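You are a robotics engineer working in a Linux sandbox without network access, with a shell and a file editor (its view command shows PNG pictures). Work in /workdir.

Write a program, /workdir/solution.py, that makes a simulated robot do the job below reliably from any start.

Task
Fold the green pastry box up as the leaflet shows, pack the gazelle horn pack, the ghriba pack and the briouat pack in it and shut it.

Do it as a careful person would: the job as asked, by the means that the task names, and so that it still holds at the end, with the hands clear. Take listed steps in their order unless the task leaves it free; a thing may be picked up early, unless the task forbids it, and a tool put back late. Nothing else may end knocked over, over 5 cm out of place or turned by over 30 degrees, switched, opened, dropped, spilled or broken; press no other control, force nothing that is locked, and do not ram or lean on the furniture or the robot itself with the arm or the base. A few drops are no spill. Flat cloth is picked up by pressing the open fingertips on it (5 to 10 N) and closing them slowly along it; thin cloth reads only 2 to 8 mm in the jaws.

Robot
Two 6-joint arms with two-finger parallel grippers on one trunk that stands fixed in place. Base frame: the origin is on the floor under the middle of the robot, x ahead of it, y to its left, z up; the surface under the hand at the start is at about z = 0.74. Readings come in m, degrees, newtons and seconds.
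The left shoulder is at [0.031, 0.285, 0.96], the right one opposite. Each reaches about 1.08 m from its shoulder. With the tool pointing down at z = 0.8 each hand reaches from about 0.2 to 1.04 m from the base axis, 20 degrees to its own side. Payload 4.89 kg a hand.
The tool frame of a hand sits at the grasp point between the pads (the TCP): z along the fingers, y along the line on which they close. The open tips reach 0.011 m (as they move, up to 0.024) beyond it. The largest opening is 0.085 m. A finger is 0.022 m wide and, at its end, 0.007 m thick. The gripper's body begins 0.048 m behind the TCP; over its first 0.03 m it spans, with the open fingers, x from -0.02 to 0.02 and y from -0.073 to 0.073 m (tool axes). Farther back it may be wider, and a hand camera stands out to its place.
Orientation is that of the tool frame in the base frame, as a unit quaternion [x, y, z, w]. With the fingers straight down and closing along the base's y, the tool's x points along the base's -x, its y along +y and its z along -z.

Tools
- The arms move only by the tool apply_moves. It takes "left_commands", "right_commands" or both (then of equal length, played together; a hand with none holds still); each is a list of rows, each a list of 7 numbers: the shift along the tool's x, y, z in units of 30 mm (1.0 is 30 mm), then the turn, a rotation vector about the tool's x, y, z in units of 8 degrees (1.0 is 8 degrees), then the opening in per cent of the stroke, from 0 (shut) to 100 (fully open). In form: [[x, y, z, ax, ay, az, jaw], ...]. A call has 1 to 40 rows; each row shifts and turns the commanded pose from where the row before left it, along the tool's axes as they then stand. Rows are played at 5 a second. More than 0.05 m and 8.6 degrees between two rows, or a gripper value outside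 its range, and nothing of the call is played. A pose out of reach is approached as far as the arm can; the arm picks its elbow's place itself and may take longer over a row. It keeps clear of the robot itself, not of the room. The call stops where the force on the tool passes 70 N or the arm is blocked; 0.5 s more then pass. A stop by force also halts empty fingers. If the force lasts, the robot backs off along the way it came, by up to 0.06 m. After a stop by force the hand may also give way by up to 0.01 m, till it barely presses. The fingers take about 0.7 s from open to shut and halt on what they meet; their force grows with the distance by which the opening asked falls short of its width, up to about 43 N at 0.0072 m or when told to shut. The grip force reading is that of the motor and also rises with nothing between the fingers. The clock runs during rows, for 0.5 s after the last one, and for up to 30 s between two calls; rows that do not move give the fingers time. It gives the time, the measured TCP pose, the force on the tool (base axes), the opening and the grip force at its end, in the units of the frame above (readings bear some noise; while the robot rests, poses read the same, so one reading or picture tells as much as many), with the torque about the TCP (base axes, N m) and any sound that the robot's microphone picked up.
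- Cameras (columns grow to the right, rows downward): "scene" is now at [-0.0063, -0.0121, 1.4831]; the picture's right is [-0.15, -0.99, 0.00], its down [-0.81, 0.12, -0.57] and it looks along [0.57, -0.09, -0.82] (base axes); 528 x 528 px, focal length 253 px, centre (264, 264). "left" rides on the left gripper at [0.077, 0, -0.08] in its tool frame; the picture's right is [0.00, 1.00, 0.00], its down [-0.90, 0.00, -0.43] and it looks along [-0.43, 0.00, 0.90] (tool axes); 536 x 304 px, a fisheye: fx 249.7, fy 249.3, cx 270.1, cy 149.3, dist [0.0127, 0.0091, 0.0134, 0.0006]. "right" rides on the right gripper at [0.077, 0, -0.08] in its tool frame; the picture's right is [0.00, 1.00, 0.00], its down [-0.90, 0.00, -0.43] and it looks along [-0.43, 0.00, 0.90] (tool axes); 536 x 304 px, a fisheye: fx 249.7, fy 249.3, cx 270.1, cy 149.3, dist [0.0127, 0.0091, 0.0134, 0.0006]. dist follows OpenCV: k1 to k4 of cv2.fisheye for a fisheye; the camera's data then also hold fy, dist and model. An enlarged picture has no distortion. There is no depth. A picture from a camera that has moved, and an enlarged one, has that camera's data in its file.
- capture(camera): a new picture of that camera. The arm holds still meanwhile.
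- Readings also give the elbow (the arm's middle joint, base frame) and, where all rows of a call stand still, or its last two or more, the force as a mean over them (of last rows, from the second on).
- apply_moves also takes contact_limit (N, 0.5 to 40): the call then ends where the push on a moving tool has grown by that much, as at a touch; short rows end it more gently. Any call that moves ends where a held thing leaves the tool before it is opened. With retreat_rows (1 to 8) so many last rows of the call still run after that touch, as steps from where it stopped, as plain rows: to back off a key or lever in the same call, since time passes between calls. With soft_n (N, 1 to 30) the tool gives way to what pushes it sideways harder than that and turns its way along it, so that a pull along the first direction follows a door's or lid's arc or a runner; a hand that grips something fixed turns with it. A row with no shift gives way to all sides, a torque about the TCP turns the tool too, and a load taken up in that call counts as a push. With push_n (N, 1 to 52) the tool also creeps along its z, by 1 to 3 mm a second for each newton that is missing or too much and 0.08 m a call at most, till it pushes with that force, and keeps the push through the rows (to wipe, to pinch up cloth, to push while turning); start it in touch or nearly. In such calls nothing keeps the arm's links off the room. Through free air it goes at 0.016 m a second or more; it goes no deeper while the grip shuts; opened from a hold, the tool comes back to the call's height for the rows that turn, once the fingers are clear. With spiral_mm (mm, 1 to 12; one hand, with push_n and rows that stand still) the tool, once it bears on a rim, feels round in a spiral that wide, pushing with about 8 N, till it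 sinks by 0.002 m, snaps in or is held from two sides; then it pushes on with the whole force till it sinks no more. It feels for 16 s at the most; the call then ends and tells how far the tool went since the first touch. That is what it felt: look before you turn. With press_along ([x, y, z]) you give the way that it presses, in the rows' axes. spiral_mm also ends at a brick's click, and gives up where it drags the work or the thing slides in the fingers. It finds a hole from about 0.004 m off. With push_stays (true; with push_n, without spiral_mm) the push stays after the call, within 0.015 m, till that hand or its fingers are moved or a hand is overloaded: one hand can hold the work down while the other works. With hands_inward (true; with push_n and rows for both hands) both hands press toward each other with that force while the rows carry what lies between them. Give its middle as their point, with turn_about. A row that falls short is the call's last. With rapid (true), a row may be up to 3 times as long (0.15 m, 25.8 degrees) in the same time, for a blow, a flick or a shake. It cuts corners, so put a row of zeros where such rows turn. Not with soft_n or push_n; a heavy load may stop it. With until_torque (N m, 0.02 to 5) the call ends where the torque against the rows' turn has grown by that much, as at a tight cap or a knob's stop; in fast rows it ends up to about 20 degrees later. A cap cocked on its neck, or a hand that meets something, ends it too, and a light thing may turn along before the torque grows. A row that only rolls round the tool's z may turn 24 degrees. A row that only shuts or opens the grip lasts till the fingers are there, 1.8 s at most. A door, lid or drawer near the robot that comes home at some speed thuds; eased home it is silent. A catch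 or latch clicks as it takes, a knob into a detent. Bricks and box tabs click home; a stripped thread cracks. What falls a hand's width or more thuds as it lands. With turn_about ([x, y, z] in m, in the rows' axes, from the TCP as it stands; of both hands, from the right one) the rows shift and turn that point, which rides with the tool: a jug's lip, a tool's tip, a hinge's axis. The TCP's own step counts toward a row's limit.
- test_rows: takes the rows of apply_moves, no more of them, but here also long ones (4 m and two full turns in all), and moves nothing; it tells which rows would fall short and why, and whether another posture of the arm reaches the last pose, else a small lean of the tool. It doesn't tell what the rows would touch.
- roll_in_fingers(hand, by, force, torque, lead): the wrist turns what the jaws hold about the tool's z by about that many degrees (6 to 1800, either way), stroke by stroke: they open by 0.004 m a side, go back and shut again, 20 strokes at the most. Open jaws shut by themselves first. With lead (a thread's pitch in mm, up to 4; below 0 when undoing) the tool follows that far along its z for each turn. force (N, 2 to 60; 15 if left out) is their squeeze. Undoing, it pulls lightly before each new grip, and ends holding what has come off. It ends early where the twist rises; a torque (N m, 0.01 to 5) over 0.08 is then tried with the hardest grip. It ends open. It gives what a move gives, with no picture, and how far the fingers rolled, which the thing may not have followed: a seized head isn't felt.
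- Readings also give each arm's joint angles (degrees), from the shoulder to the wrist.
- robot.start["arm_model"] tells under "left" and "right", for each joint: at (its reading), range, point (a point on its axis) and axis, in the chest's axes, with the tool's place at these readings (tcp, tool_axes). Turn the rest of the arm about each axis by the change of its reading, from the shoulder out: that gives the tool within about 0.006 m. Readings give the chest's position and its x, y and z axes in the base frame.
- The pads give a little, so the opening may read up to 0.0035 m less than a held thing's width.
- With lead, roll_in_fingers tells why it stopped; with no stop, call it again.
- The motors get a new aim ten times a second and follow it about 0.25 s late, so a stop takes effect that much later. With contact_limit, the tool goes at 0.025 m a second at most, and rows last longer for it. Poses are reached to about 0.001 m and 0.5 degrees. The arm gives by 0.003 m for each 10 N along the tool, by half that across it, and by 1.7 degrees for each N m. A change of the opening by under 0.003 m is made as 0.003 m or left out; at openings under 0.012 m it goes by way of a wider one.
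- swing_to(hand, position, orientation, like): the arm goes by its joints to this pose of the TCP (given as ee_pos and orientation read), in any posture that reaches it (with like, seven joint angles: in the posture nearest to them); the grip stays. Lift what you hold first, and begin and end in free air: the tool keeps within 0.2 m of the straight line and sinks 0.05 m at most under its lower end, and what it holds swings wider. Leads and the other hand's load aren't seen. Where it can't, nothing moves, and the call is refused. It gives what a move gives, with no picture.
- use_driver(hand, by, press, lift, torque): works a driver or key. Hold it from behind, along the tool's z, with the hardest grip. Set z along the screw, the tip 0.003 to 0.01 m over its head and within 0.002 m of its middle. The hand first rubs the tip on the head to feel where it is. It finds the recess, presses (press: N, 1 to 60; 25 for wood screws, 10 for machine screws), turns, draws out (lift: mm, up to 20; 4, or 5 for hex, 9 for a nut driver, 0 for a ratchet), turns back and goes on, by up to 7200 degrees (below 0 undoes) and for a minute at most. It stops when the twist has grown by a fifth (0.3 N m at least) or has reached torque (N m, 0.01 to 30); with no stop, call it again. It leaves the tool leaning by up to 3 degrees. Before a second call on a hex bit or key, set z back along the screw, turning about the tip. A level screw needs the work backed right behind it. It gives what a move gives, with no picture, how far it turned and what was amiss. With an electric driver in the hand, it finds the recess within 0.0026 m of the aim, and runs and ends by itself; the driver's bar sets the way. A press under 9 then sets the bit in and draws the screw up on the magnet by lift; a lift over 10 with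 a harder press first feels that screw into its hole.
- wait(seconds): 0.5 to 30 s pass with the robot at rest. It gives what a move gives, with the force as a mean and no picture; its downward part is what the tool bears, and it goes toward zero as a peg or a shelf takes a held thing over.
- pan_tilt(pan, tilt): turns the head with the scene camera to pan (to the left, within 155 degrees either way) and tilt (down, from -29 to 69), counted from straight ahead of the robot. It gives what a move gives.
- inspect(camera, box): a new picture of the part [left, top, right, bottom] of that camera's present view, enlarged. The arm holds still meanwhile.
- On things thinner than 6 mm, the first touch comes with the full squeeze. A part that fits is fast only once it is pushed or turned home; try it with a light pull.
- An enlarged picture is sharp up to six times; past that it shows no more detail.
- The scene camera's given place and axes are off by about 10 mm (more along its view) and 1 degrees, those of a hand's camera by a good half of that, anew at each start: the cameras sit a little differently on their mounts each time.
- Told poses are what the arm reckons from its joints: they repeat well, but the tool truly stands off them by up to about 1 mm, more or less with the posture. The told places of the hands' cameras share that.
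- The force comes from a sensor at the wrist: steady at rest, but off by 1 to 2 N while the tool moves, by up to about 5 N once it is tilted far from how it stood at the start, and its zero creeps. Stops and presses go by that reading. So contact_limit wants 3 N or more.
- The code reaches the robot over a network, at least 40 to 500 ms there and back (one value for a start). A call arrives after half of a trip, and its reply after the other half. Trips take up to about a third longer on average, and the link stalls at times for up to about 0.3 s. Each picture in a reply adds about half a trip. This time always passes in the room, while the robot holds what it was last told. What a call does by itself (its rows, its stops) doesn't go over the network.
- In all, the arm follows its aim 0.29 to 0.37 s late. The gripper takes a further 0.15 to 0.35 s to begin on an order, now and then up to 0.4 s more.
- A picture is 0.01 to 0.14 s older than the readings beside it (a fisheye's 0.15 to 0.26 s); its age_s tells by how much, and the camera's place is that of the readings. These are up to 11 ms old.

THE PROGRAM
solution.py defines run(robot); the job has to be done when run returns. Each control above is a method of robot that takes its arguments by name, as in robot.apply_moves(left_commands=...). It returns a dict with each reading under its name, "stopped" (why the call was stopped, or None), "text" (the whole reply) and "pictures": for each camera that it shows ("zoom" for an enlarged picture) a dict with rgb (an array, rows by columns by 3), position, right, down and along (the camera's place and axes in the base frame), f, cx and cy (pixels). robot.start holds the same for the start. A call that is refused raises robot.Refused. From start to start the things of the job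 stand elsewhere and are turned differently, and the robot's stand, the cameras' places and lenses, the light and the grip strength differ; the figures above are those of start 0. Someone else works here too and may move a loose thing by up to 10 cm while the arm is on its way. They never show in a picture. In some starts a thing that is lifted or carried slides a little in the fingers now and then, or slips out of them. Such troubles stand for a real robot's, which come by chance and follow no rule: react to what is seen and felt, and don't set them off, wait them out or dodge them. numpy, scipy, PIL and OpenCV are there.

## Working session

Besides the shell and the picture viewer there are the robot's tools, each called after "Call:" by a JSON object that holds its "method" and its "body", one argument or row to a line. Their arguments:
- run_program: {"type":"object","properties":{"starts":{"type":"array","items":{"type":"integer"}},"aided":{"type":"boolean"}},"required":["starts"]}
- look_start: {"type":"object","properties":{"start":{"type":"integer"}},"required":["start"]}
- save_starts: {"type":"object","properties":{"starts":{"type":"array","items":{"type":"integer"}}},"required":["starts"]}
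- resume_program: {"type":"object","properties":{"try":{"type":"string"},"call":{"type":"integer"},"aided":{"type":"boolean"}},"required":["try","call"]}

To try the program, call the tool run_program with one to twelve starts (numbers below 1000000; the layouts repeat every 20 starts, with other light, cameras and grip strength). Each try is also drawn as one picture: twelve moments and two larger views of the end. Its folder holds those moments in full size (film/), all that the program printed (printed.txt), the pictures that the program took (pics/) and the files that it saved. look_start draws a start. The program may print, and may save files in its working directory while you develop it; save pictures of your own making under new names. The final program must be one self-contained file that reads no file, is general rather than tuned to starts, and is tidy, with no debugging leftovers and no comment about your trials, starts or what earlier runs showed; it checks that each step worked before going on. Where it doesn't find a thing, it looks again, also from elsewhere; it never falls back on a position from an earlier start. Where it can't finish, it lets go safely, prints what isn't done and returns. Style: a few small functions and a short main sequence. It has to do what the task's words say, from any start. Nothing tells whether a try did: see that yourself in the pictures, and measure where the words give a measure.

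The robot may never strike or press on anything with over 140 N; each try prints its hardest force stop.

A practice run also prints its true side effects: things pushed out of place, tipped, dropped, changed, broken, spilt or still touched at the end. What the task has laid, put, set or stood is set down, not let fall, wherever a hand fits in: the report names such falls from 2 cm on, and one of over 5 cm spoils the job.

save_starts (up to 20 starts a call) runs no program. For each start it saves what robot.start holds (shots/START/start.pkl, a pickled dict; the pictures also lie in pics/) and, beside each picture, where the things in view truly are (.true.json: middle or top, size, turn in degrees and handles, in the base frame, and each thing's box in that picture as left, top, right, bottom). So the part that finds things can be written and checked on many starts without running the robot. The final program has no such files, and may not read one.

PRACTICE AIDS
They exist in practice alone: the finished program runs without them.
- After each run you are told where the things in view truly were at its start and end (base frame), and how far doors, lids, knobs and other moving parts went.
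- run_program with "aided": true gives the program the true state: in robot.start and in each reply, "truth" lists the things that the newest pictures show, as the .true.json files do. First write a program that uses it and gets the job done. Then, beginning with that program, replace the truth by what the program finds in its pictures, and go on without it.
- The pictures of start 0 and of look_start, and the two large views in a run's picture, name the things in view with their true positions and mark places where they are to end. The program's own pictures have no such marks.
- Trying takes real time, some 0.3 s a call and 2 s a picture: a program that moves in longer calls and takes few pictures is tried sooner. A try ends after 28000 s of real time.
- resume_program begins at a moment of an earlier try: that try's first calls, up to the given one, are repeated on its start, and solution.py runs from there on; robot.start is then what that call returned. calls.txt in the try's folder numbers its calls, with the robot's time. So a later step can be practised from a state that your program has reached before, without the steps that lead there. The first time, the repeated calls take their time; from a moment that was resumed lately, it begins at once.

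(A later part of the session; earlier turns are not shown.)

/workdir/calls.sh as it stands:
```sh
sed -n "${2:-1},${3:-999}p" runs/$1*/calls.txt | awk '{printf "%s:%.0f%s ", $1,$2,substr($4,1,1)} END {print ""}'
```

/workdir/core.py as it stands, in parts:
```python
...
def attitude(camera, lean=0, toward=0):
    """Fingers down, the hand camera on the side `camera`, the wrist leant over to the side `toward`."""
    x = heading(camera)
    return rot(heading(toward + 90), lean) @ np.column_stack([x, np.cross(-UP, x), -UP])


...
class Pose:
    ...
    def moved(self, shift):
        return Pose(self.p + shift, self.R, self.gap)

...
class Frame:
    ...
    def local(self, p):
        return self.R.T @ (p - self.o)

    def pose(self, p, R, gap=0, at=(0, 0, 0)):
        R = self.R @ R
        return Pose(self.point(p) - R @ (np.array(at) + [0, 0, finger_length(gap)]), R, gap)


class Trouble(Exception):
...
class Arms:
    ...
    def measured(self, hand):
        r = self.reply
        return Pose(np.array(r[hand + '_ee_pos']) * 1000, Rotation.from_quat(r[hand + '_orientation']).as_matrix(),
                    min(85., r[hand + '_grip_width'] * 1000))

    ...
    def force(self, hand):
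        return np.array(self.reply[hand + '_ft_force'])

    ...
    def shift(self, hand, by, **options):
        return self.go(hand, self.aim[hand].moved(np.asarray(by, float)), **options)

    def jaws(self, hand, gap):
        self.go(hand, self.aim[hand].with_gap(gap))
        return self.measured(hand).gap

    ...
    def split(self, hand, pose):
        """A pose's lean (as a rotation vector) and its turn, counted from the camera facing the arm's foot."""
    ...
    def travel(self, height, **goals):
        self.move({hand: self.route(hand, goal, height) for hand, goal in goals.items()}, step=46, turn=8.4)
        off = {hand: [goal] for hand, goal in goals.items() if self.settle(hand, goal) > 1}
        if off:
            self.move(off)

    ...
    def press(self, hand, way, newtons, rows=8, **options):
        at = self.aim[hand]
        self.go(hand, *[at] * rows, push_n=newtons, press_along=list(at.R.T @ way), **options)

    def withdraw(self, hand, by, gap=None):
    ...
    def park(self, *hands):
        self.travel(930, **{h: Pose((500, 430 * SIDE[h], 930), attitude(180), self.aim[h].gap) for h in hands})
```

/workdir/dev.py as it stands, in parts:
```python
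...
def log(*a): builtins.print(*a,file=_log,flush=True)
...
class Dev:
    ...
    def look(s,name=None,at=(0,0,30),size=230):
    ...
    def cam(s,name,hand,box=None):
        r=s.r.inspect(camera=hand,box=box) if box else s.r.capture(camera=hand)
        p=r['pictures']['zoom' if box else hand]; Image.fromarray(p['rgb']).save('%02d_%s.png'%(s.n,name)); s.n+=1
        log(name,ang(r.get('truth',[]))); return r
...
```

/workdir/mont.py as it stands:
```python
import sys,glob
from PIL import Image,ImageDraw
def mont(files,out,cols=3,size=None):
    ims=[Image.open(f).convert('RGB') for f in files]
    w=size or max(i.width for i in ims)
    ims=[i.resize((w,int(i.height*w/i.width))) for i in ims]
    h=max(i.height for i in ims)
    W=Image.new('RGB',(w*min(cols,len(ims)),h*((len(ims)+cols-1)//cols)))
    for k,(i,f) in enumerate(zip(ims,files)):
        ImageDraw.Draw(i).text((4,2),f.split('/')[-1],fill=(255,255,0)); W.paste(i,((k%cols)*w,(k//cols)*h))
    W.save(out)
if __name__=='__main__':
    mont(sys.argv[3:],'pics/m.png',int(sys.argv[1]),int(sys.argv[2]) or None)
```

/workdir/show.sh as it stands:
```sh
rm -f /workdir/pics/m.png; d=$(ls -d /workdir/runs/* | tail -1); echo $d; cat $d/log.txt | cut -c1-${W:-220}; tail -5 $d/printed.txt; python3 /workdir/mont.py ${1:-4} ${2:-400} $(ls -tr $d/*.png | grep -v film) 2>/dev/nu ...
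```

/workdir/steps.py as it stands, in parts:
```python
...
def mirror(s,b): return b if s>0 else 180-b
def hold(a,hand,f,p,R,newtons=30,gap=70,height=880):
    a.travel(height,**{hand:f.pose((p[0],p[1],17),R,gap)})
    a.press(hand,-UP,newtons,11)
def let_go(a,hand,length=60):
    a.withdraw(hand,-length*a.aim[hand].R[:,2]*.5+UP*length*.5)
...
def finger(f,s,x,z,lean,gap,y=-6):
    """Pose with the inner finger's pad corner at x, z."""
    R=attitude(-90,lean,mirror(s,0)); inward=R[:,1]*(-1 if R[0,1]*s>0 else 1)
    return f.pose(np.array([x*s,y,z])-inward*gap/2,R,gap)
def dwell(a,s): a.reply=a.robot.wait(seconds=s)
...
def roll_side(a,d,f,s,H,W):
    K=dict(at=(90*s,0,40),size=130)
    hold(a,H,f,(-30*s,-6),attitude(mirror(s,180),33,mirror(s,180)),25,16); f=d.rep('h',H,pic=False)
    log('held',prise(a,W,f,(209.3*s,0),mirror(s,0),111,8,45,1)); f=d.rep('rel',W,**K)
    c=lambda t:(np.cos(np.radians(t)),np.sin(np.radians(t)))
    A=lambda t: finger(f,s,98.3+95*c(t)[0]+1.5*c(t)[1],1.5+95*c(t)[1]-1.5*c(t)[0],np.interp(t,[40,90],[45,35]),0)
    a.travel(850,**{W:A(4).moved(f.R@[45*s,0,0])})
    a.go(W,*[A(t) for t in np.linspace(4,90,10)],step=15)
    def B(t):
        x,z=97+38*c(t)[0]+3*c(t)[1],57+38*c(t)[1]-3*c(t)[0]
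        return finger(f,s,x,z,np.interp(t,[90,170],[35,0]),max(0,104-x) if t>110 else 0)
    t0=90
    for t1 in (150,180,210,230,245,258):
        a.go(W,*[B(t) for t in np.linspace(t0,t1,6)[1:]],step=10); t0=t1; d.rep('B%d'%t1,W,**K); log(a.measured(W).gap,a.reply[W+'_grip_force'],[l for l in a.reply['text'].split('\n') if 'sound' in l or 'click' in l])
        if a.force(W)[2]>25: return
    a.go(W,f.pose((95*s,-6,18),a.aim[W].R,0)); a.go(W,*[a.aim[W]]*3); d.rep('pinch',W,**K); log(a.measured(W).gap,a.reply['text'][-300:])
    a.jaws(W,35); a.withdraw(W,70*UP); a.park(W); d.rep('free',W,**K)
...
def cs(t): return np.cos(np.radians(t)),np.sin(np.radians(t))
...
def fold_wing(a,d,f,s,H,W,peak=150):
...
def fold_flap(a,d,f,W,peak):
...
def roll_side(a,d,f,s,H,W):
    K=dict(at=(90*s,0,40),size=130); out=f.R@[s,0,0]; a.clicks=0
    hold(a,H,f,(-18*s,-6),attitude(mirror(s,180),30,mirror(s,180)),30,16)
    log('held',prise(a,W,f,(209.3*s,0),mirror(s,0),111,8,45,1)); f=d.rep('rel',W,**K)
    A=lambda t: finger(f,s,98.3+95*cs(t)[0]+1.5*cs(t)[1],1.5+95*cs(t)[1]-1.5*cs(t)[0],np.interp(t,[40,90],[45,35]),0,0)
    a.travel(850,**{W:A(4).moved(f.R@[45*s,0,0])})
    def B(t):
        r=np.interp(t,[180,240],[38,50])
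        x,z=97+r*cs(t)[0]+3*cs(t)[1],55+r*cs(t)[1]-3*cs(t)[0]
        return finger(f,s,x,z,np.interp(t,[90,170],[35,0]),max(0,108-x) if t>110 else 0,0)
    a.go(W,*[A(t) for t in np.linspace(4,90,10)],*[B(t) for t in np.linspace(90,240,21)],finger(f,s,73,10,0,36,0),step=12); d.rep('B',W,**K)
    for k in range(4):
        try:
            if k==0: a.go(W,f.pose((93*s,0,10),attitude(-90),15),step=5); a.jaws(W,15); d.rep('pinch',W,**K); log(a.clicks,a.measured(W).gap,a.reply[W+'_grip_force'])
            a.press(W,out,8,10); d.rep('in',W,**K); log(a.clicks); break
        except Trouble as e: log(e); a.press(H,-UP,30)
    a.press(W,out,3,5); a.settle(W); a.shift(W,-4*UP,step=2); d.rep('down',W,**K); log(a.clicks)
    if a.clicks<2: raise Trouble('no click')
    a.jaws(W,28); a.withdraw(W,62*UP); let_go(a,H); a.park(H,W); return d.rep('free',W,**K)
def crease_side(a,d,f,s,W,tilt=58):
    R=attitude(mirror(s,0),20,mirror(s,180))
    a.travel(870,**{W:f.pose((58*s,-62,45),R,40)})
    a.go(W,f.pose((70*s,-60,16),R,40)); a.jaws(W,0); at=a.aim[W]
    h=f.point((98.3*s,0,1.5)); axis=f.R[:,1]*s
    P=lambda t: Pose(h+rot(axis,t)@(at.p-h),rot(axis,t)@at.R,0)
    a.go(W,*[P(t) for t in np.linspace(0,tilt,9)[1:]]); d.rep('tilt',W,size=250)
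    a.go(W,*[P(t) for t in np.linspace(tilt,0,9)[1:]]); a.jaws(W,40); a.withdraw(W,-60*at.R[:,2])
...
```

```bash
cd /workdir; cat > solution.py <<'EOF'
import sys; sys.path.insert(0,'/workdir')
from steps import *
@guarded
def run(robot):
    a=Arms(robot); d=Dev(a); f=d.look(); W='right'; H='left'; s=1
    K=dict(at=(90*s,0,40),size=110); out=f.R@[s,0,0]
    def rep(n): d.rep(n,W,**K); log('   ',a.clicks,'%.1f'%a.measured(W).gap,a.reply[W+'_grip_force'],a.force(H))
    def T(fn,*x,**k):
        try: fn(*x,**k)
        except Trouble as e: log(str(e)[:60]); a.press(H,-UP,30)
    T(a.go,W,f.pose((94*s,0,8),attitude(-90),18),step=5)
    T(a.jaws,W,0); rep('g0'); T(a.jaws,W,12); rep('g12')
    T(a.go,W,f.pose((95*s,12,22),attitude(-90,20,-90),12),f.pose((95*s,20,24),attitude(-90,40,-90),12)); rep('lean')
    T(a.press,W,-UP,6,10); rep('p6'); T(a.press,W,-UP,15,8); rep('p15'); d.cam('c',W); dwell(a,10); rep('p15')
    a.jaws(W,28); a.withdraw(W,-62*a.aim[W].R[:,2]); rep('up')
EOF
```

```text
(no output)
```

Call:
{"method": "resume_program", "body": {
  "try": "040_start18",
  "call": 137,
  "aided": true
}}

```text
start 18: the program ran to its end; ended at 434 s after 19 calls; force stops 0; side effects: feast box is still touched; picture: runs/042_start18/film.png
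truly, at the start (base frame, m): green pastry box middle [0.596, -0.073, 0.741], turned -87.0 degrees; gazelle horn pack middle [0.672, -0.34, 0.749], turned -107.0 degrees; green pastry box inside top [0.599, -0.073, 0.743], turned -87.0 degrees; ghriba pack middle [0.608, 0.231, 0.749], turned -75.0 degrees; briouat pack middle [0.824, -0.28, 0.749], turned 44.0 degrees; green pastry box left inner wall middle [0.585, 0.111, 0.741], turned to 0.0 degrees (shut 90.0, open 0.0); green pastry box left wall top middle [0.587, 0.081, 0.741], turned to 0.0 degrees (shut 90.0, open 0.0); green pastry box left outer wall middle [0.588, 0.052, 0.741], turned to -0.0 degrees (shut 90.0, open 0.0); green pastry box left front ear middle [0.505, 0.043, 0.741], turned to -0.0 degrees (shut 90.0, open 0.0); green pastry box left back ear middle [0.673, 0.052, 0.741], turned to 0.0 degrees (shut 90.0, open 0.0); green pastry box right inner wall middle [0.606, -0.257, 0.741], turned to 0.0 degrees (shut 90.0, open 0.0); green pastry box right wall top middle [0.604, -0.228, 0.741], turned to 0.0 degrees (shut 90.0, open 0.0); green pastry box right back ear middle [0.686, -0.189, 0.741], turned to 0.0 degrees (shut 90.0, open 0.0); green pastry box right outer wall middle [0.603, -0.198, 0.741], turned to -0.0 degrees (shut 90.0, open 0.0); green pastry box right lid wing middle [0.772, -0.17, 0.741], turned to 0.0 degrees (shut 90.0, open 0.0); green pastry box left lid wing middle [0.76, 0.043, 0.741], turned to 0.0 degrees (shut 90.0, open 0.0)
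truly, at the end (base frame, m): green pastry box middle [0.572, -0.001, 0.741], turned -90.0 degrees; gazelle horn pack middle [0.672, -0.34, 0.749], turned -107.0 degrees; green pastry box inside top [0.576, -0.001, 0.743], turned -90.0 degrees; ghriba pack middle [0.6, 0.459, 0.749], turned -90.0 degrees; briouat pack middle [0.824, -0.28, 0.749], turned 44.0 degrees; green pastry box right wall top middle [0.572, -0.096, 0.795], turned to 78.2 degrees (shut 90.0, open 0.0); green pastry box right front ear middle [0.538, -0.096, 0.768], turned to 89.5 degrees (shut 90.0, open 0.0); green pastry box right inner wall middle [0.572, -0.092, 0.77], turned to 100.8 degrees (shut 90.0, open 0.0); green pastry box right outer wall middle [0.572, -0.099, 0.768], turned to 89.6 degrees (shut 90.0, open 0.0); green pastry box front wall middle [0.512, -0.001, 0.768], turned to 87.0 degrees (shut 90.0, open 0.0); green pastry box left front ear middle [0.538, 0.095, 0.768], turned to 86.9 degrees (shut 90.0, open 0.0); green pastry box back wall middle [0.634, -0.001, 0.768], turned to 84.0 degrees (shut 90.0, open 0.0); green pastry box left back ear middle [0.608, 0.095, 0.769], turned to 87.4 degrees (shut 90.0, open 0.0); green pastry box right back ear middle [0.608, -0.096, 0.769], turned to 89.5 degrees (shut 90.0, open 0.0); green pastry box left outer wall middle [0.572, 0.124, 0.742], turned to 0.1 degrees (shut 90.0, open 0.0); green pastry box right lid wing middle [0.643, -0.107, 0.853], turned to -0.4 degrees (shut 90.0, open 0.0)
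truly, parts that move: green pastry box left inner wall turns from 90 (shut) to 0 (open) degrees: 0 at the start, 0 to 0 on the way, 0 at the end; green pastry box left wall top turns from 90 (shut) to 0 (open) degrees: 0 at the start, -0.6 to 0 on the way, -0.6 at the end; green pastry box left outer wall turns from 90 (shut) to 0 (open) degrees: -0 at the start, -0 to 0.1 on the way, 0.1 at the end; green pastry box left front ear turns from 90 (shut) to 0 (open) degrees: -0 at the start, -0 to 87 on the way, 86.9 at the end; green pastry box left back ear turns from 90 (shut) to 0 (open) degrees: 0 at the start, 0 to 87.4 on the way, 87.4 at the end; green pastry box right inner wall turns from 90 (shut) to 0 (open) degrees: 0 at the start, 0 to 109.1 on the way, 100.8 at the end; green pastry box right wall top turns from 90 (shut) to 0 (open) degrees: 0 at the start, 0 to 87.4 on the way, 78.2 at the end; green pastry box right back ear turns from 90 (shut) to 0 (open) degrees: 0 at the start, 0 to 89.5 on the way, 89.5 at the end
```

```bash
cd /workdir; ./show.sh 4 330 | sed 's/LBE=.. LFE=.. RBE=.. RFE=.. //'
```

```text
/workdir/runs/042_start18
g0 t=407 [95.1 -0.1  9.7] [2.  0.4 2.6] !box(572,-1,741,-90,t0) BW=84 FW=87 LBE=87 LFE=87 RFE=90 RIW=109 ROW=90 RWT=71
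    0 9.1 31.0 [-3.7 -0.4 32.5]
g12 t=409 [94.2 -0.6  8.2] [-0.4 -0.2  0.2] !box(572,-1,741,-90,t0) BW=84 FW=87 LBE=87 LFE=87 RFE=90 RIW=107 ROW=90 RWT=72
    0 11.9 0.1 [-3.7 -0.4 32.3]
lean t=411 [95.2 19.7 24.7] [ 1.3 -1.4 -0.8] !box(572,-1,741,-90,t0) BW=84 FW=87 LBE=87 LFE=87 RFE=90 RIW=107 ROW=90 RWT=72
    0 11.9 0.0 [-3.7 -0.7 31.9]
p6 t=415 [95.  19.7  9.4] [ 1.5 -3.2  7.1] !box(572,-1,741,-90,t0) BW=84 FW=87 LBE=87 LFE=87 RFE=90 RIW=105 ROW=90 RWT=74
    0 11.9 0.1 [-3.5 -0.6 32.1]
p15 t=418 [94.6 19.9  9.2] [ 0.2 -0.3 16.3] !box(572,-1,741,-90,t0) BW=84 FW=87 LBE=87 LFE=87 RFE=90 RIW=102 ROW=90 RWT=77
    0 12.3 0.6 [-3.4 -0.5 31.8]
c !box(572,-1,741,-90,t0) BW=84 FW=87 LBE=87 LFE=87 RFE=90 RIW=102 ROW=90 RWT=77
p15 t=429 [94.7 19.8  9.2] [ 0.2 -0.7 16.7] !box(572,-1,741,-90,t0) BW=84 FW=87 LBE=87 LFE=87 RFE=90 RIW=101 ROW=90 RWT=78
    0 12.3 0.6 [-3.7 -0.6 31.6]
up t=434 [ 96.  -20.   49.9] [ 1.  -1.2 -1.5] !box(572,-1,741,-90,t0) BW=84 FW=87 RIW=101 ROW=90 RWT=78
    0 28.0 0.0 [-3.8 -0.2 32.2]
```

View /workdir/pics/m.png

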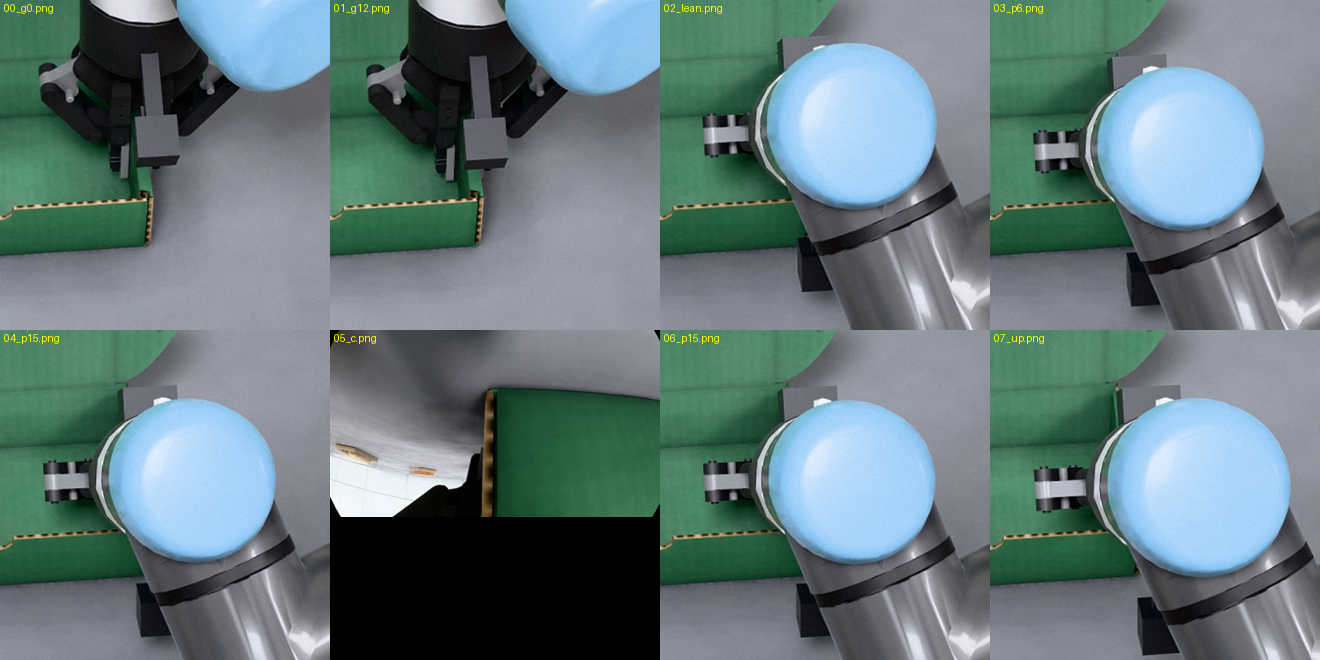

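```bash
cd /workdir
cat >> steps.py <<'EOF'
def roll_side(a,d,f,s,H,W):
    K=dict(at=(90*s,0,40),size=130); out=f.R@[s,0,0]; a.clicks=0
    crease_side(a,d,f,s,W); a.park(W); f=d.rep('rel',W,**K)
    hold(a,H,f,(-18*s,-6),attitude(mirror(s,180),30,mirror(s,180)),25,16)
    A=lambda t: finger(f,s,98.3+95*cs(t)[0]+1.5*cs(t)[1],1.5+95*cs(t)[1]-1.5*cs(t)[0],np.interp(t,[40,90],[45,35]),0,0)
    a.travel(850,**{W:A(6).moved(f.R@[45*s,0,0])})
    def B(t):
        r=np.interp(t,[130,180,215,240],[38,28,28,48])
        x,z=97+r*cs(t)[0]+3*cs(t)[1],55+r*cs(t)[1]-3*cs(t)[0]
        return finger(f,s,x,z,np.interp(t,[90,170],[35,0]),max(0,108-x) if t>110 else 0,0)
    a.go(W,*[A(t) for t in np.linspace(6,90,10)],*[B(t) for t in np.linspace(90,220,18)],step=12); dwell(a,12); d.rep('B',W,**K)
    a.go(W,*[B(t) for t in np.linspace(220,240,5)],finger(f,s,73,9,0,36,0),step=12); d.rep('B',W,**K)
    try: a.go(W,f.pose((94*s,0,8),attitude(-90),18),step=5)
    except Trouble as e: log(e)
    for g in (0,12,20):
        try: a.jaws(W,g)
        except Trouble as e: log(e)
    d.rep('pinch',W,**K); log(a.clicks)
    a.go(W,a.aim[W].moved(77*UP),step=15); a.jaws(W,0); a.shift(W,-22*UP); a.press(W,-UP,18,12); d.rep('top',W,**K); log(a.clicks); dwell(a,8)
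    if a.clicks<2: raise Trouble('no click')
    a.withdraw(W,40*UP); let_go(a,H); a.park(H,W); return d.rep('free',W,**K)
EOF
cat > solution.py <<'EOF'
import sys; sys.path.insert(0,'/workdir')
from steps import *
@guarded
def run(robot):
    a=Arms(robot); d=Dev(a); f=d.look()
    for s,H,W in ((1,'left','right'),(-1,'right','left')): f=roll_side(a,d,f,s,H,W)
    for s,H,W in ((1,'left','right'),(-1,'right','left')): f=fold_wing(a,d,f,s,H,W,143)
    fold_flap(a,d,f,'right',100)
EOF
```

```text
(no output)
```

Call:
{"method": "resume_program", "body": {
  "try": "033_start18",
  "call": 116,
  "aided": true
}}

```text
start 18: the program ran to its end; ended at 655 s after 121 calls; force stops 0; side effects: feast box flap is still touched; picture: runs/043_start18/film.png
truly, at the start (base frame, m): green pastry box middle [0.596, -0.073, 0.741], turned -87.0 degrees; gazelle horn pack middle [0.672, -0.34, 0.749], turned -107.0 degrees; green pastry box inside top [0.599, -0.073, 0.743], turned -87.0 degrees; ghriba pack middle [0.608, 0.231, 0.749], turned -75.0 degrees; briouat pack middle [0.824, -0.28, 0.749], turned 44.0 degrees; green pastry box left inner wall middle [0.585, 0.111, 0.741], turned to 0.0 degrees (shut 90.0, open 0.0); green pastry box left wall top middle [0.587, 0.081, 0.741], turned to 0.0 degrees (shut 90.0, open 0.0); green pastry box left outer wall middle [0.588, 0.052, 0.741], turned to -0.0 degrees (shut 90.0, open 0.0); green pastry box left front ear middle [0.505, 0.043, 0.741], turned to -0.0 degrees (shut 90.0, open 0.0); green pastry box left back ear middle [0.673, 0.052, 0.741], turned to 0.0 degrees (shut 90.0, open 0.0); green pastry box right inner wall middle [0.606, -0.257, 0.741], turned to 0.0 degrees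 (shut 90.0, open 0.0); green pastry box right wall top middle [0.604, -0.228, 0.741], turned to 0.0 degrees (shut 90.0, open 0.0); green pastry box right back ear middle [0.686, -0.189, 0.741], turned to 0.0 degrees (shut 90.0, open 0.0); green pastry box right outer wall middle [0.603, -0.198, 0.741], turned to -0.0 degrees (shut 90.0, open 0.0); green pastry box right lid wing middle [0.772, -0.17, 0.741], turned to 0.0 degrees (shut 90.0, open 0.0); green pastry box left lid wing middle [0.76, 0.043, 0.741], turned to 0.0 degrees (shut 90.0, open 0.0)
truly, at the end (base frame, m): green pastry box middle [0.804, 0.002, 0.838], turned -90.0 degrees; gazelle horn pack middle [0.672, -0.34, 0.749], turned -107.0 degrees; green pastry box inside top [0.803, 0.002, 0.843], turned -90.0 degrees; ghriba pack middle [0.6, 0.459, 0.749], turned -90.0 degrees; briouat pack middle [0.824, -0.28, 0.749], turned 44.0 degrees; green pastry box tuck flap middle [0.627, 0.002, 0.914], turned to 5.0 degrees (shut 90.0, open 0.0); green pastry box lid middle [0.707, 0.002, 0.91], turned to 7.4 degrees (shut 90.0, open 0.0); green pastry box right lid wing middle [0.703, -0.085, 0.891], turned to 88.8 degrees (shut 90.0, open 0.0); green pastry box left lid wing middle [0.704, 0.09, 0.891], turned to 86.8 degrees (shut 90.0, open 0.0); green pastry box back wall middle [0.79, 0.002, 0.901], turned to 90.9 degrees (shut 90.0, open 0.0); green pastry box right wall top middle [0.751, -0.093, 0.85], turned to 87.8 degrees (shut 90.0, open 0.0); green pastry box left wall top middle [0.752, 0.097, 0.85], turned to 92.3 degrees (shut 90.0, open 0.0); green pastry box front wall middle [0.766, 0.002, 0.786], turned to 90.1 degrees (shut 90.0, open 0.0); green pastry box right inner wall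 middle [0.777, -0.089, 0.844], turned to 91.4 degrees (shut 90.0, open 0.0); green pastry box right back ear middle [0.786, -0.093, 0.876], turned to 89.5 degrees (shut 90.0, open 0.0); green pastry box left inner wall middle [0.778, 0.093, 0.844], turned to 87.0 degrees (shut 90.0, open 0.0)
truly, parts that move: green pastry box left inner wall turns from 90 (shut) to 0 (open) degrees: 0 at the start, 0 to 109.7 on the way, 87 at the end; green pastry box left wall top turns from 90 (shut) to 0 (open) degrees: 0 at the start, -0.7 to 99 on the way, 92.3 at the end; green pastry box left outer wall turns from 90 (shut) to 0 (open) degrees: -0 at the start, -0 to 90.4 on the way, 89.5 at the end; green pastry box left front ear turns from 90 (shut) to 0 (open) degrees: -0 at the start, -0 to 89.8 on the way, 89.5 at the end; green pastry box left back ear turns from 90 (shut) to 0 (open) degrees: 0 at the start, 0 to 89.8 on the way, 89.5 at the end; green pastry box right inner wall turns from 90 (shut) to 0 (open) degrees: 0 at the start, 0 to 110.3 on the way, 91.4 at the end; green pastry box right wall top turns from 90 (shut) to 0 (open) degrees: 0 at the start, -0.4 to 97.2 on the way, 87.8 at the end; green pastry box right back ear turns from 90 (shut) to 0 (open) degrees: 0 at the start, 0 to 89.9 on the way, 89.5 at the end
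```

```bash
cd /workdir; ./show.sh 8 180 | sed 's/[LR][BF]E=.. //g'
```

```text
/workdir/runs/043_start18
tilt t=365 [ 49.1 -59.1  32.8] [-2.3  0.4  3.1] !box(571,-45,825,-90,t58) BW=81 FW=90 ROW=58
rel t=377 [429.  -70.4 166.8] [-1.1 -0.5 -0.2] !box(571,-1,741,-90,t0) ROW=26
B t=411 [88.4 -0.5 37.2] [-1.7  1.   2.5] !box(572,-1,741,-90,t0) BW=85 FW=87 RIW=36 ROW=88 RWT=93
B t=414 [90.8 -0.7  9.6] [-1.6 -0.4  1.2] !box(572,-1,741,-90,t0) BW=86 FW=87 RIW=60 ROW=89 RWT=97
stopped in row 1 (right hand): the held thing left the tool; the commanded pose is now the measured one
pinch t=421 [95.4  0.1  8.5] [-0.5 -0.8  0.3] !box(573,-1,741,-90,t0) BW=86 FW=87 RIW=101 ROW=90 RWT=78
0
top t=429 [94.  -0.3 55.3] [-0.6 -4.7 18.6] !box(573,-1,741,-90,t0) BW=88 FW=88 RIW=92 ROW=90 RWT=88
2
free t=447 [429.3 -72.5 165.8] [-0.5 -0.9  0.1] !box(573,-1,741,-90,t0) RIW=91 ROW=89 RWT=88
tilt t=456 [-71.9 -58.7  36.3] [ 2.3 -2.2  8.6] !box(571,21,791,-91,t30) BW=88 FW=90 LOW=30 RIW=91
rel t=471 [-430.8  -75.6  166.8] [ 0.3 -0.3  0.1] !box(572,-1,741,-90,t0) LOW=11 RIW=91 ROW=90 RWT=88
B t=506 [-88.   -1.2  36.8] [ 0.2 -0.2  3.7] !box(573,0,741,-90,t0) BW=88 FW=90 LIW=29 LOW=88 LWT=99 RIW=91 ROW=90 RWT=88
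B t=509 [-89.2  -1.2   8.7] [ 1.3 -0.9  1.8] !box(573,0,741,-90,t0) BW=88 FW=90 LIW=58 LOW=89 LWT=98 RIW=91 ROW=90 RWT=88
pinch t=517 [-95.4  -1.    8.9] [ 0.2 -0.1 -0.2] !box(573,1,741,-90,t0) BW=88 FW=90 LIW=100 LOW=90 LWT=79 RIW=91 ROW=90 RWT=88
0
top t=525 [-91.   -1.4  55.1] [-0.1 -5.9 18.7] !box(573,1,741,-90,t0) BW=89 FW=90 LIW=87 LOW=90 LWT=94 RIW=91 ROW=90 RWT=88
2
free t=543 [-430.2  -75.4  166.2] [ 0.  -0.2  0.2] !box(573,0,741,-90,t0) LIW=87 LOW=90 LWT=92 RIW=91 ROW=90 RWT=88
grip t=551 [ -8.7  60.3 150.6] [-0.3 -0.5  0.6] !box(577,1,742,-90,t0) BW=89 LIW=87 LOW=90 LWT=92 RWT=88
wing t=576 [ 70.   35.9 123.5] [ 0.5 -0.9  0.6] !box(578,1,742,-90,t0) BW=90 LWT=92 RIW=91 RLW=149 ROW=90 RWT=88
free t=591 !box(578,0,741,-91,t0) LIW=87 LOW=90 LWT=92 RIW=91 RLW=89 ROW=90 RWT=88
grip t=600 [  9.4  59.3 150.7] [-0.2  0.2  1.1] !box(583,0,742,-91,t0) BW=90 LWT=92 RIW=91 RLW=89 ROW=90 RWT=88
wing t=625 [-71.2  34.6 123.4] [-2.3 -3.2 -0.7] !box(584,0,742,-91,t0) BW=90 LIW=87 LLW=145 LOW=90 LWT=92 RLW=89 RWT=88
free t=639 !box(584,1,741,-91,t0) LIW=87 LLW=87 LOW=90 LWT=92 RIW=91 RLW=89 ROW=90 RWT=88
grip t=648 [  0.8  58.8 175.1] [-0.8 -0.5  0.5] !box(591,1,741,-91,t0) BW=90 LIW=87 LLW=87 LWT=92 RIW=91 RLW=89 RWT=88
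flap t=650 [  0.4  20.8 176.9] [ 0.1 -0.9  0.8] !box(625,0,745,-91,t3) BW=91 FW=90 L=12 LIW=87 LLW=87 LWT=92 RIW=91 RLW=89 RWT=88 TF=13
flap t=653 [  0.7 -57.5 173.3] [ 0.8 -2.  -0.4] !box(700,-1,763,-91,t22) BW=92 FW=90 L=25 LIW=87 LLW=87 LWT=92 RIW=91 RLW=89 ROW=90 RWT=88 TF=11
[('left_ee_pos', [0.5001, 0.4306, 0.9305]), ('left_ft_force', [-0.6, 0.0, 0.1]), ('left_grip_force', 24.9), ('right_ee_pos', [0.6185, 0.0015, 0.9135]), ('right_ft_force', [-1.8, -2.3, -2.4]), ('right_grip_force', 25.8)] 
File "solution.py", line 8, in run
File "/workdir/steps.py", line 185, in fold_flap
core.Trouble: stopped in row 5 (right hand): the arm was blocked (forearm on something outside); the commanded pose is now the measured one
```

View /workdir/pics/m.png

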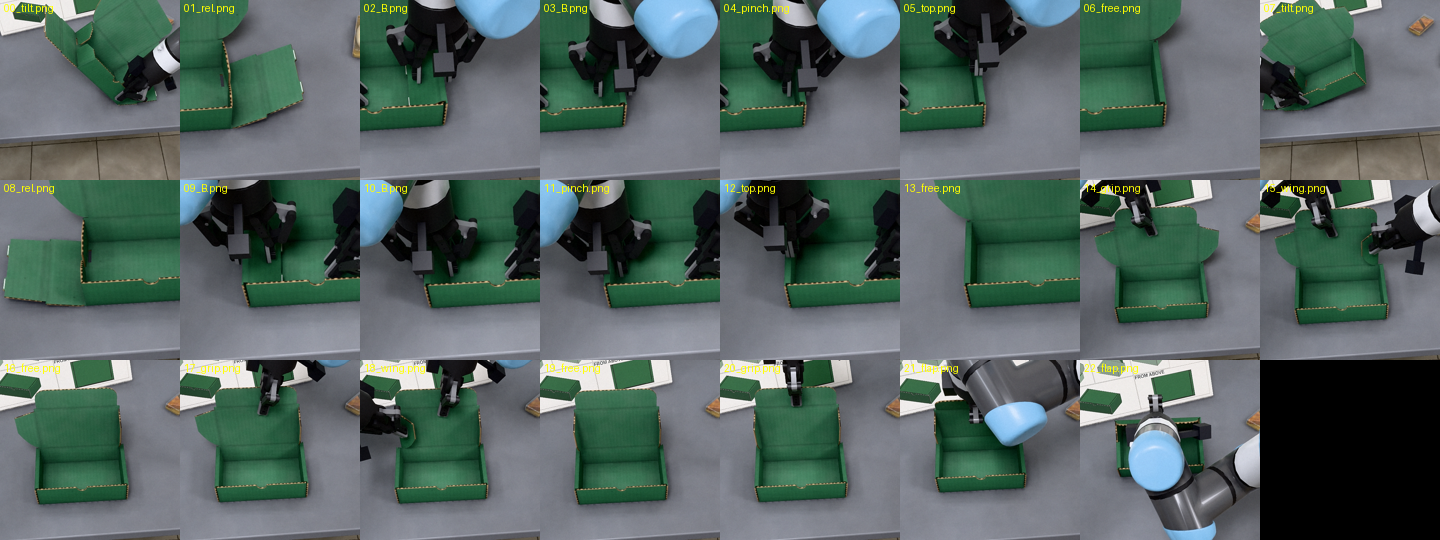

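```bash
cd /workdir; ./calls.sh 043 215
cat >> steps.py <<'EOF'
def lid_point(x,s,wall=90,off=0):
    c,n=cs(wall); return np.array([x,59+s*c-off*n,1.5+s*n+off*c])
def fold_flap(a,d,f,H,W,peak):
    K=dict(at=(0,30,100),size=200); s=-SIDE[W]
    hold(a,H,f,(-10*s,-20),attitude(mirror(s,180),25,mirror(s,180)),22,0,height=900); f=d.rep('h',H,**K)
    h=lid_point(40*s,167.6)
    def P(t,r=7,gap=0):
        R=attitude(mirror(s,0),t,-90); return f.pose(h-r*R[:,2],R,gap)
    a.travel(1000,**{W:P(0,60,45)}); a.go(W,P(0,7,45)); a.jaws(W,0)
    a.go(W,*[P(t) for t in np.linspace(0,peak,10)[1:]]); dwell(a,12); d.rep('flap',W,**K)
    a.go(W,*[P(t) for t in np.linspace(peak,40,5)[1:]]); a.jaws(W,30); a.go(W,P(40,70,30)); a.travel(1000,**{W:Pose((500,430*SIDE[W],1000),attitude(180),45)}); let_go(a,H); a.park(H,W); return d.rep('free',**K)
def pack(a,d,f,t,x,drop=0):
    c=np.array(t['centre'])*1000; hand='left' if c[1]>0 else 'right'
    cam=180+(t['yaw']+90-180+90)%180-90
    a.travel(860,**{hand:Frame(c[0],c[1],0).pose((0,0,9),attitude(cam,15,cam),75)}); f0=a.robot.wait(seconds=1)[hand+'_ft_force']; log('gap',a.jaws(hand,38))
    R=attitude(-90,15,-90)
    a.travel(850,**{hand:f.pose((x,-75,85),R,38)}); log('weight',np.array(a.robot.wait(seconds=2)[hand+'_ft_force'])*10,np.array(f0)*10)
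    a.go(hand,f.pose((x,4,85),R,38),f.pose((x,4,12.5+drop),R,38),step=20); d.rep('in',hand); a.jaws(hand,50)
    a.go(hand,f.pose((x,4,40),R,50),step=15)
    return hand
def spread(a,f,hand):
    R=attitude(-90,15,-90)
    a.go(hand,f.pose((0,4,40),R,0),f.pose((0,4,11),R,0),step=15); a.go(hand,*[f.pose((0,4,11),R,g) for g in (15,25,33,41)]); a.jaws(hand,30)
def leave(a,f,hand):
    R=attitude(-90,15,-90); a.go(hand,f.pose((f.local(a.tip(hand))[0],-20,90),R,a.aim[hand].gap)); a.park(hand)
def cradle(f,s,fold,flap,x=0,r=31,back=26,gap=None):
    """Rear finger on the lid `back` from the flap's crease, front finger on the flap."""
    yz=lambda t: np.array([0,-np.sin(np.radians(t)),np.cos(np.radians(t))])
    corner=np.array([x,59,54.5])+114.6*yz(fold)
    rear=corner-back*yz(fold)+1.5*yz(fold-90); front=corner+r*yz(fold+flap)+1.5*yz(fold+flap-90)
    v=front-rear; lean=np.degrees(np.arctan2(-v[2],-v[1]))
    return rear,front,lean
def two(f,s,rear,front):
    v=front-rear; lean=np.degrees(np.arctan2(-v[2],-v[1]))
    return f.pose((rear+front)/2,attitude(mirror(s,0),lean,-90),np.linalg.norm(v))
EOF
cat > solution.py <<'EOF'
import sys; sys.path.insert(0,'/workdir')
from steps import *
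@guarded
def run(robot):
    a=Arms(robot); d=Dev(a); f=d.look()
    f=fold_flap(a,d,f,'left','right',70)
    T={t['name'].split()[0]:t for t in robot.capture(camera='scene')['truth'] if 'pack' in t['name']}
    h=pack(a,d,f,T['gazelle'],43); leave(a,f,h); f=d.look()
    h=pack(a,d,f,T['ghriba'],-43); spread(a,f,h); leave(a,f,h); f=d.rep('spread')
    h=pack(a,d,f,T['briouat'],0,6); leave(a,f,h); f=d.rep('packed')
    for t in d.truth:
        if 'pack' in t['name']: log(t['name'],f.local(np.array(t['centre'])*1000),t['yaw'],t.get('tilt'))
EOF
```

```text
215:600i 216:603a 217:604a 218:610a 219:625w 220:625i 221:628a 222:630a 223:632a 224:636a 225:637a 226:639a 227:640i 228:644a 229:645a 230:646a 231:648a 232:648i 233:650a 234:650i 235:653a 236:653i 237:655a 
```

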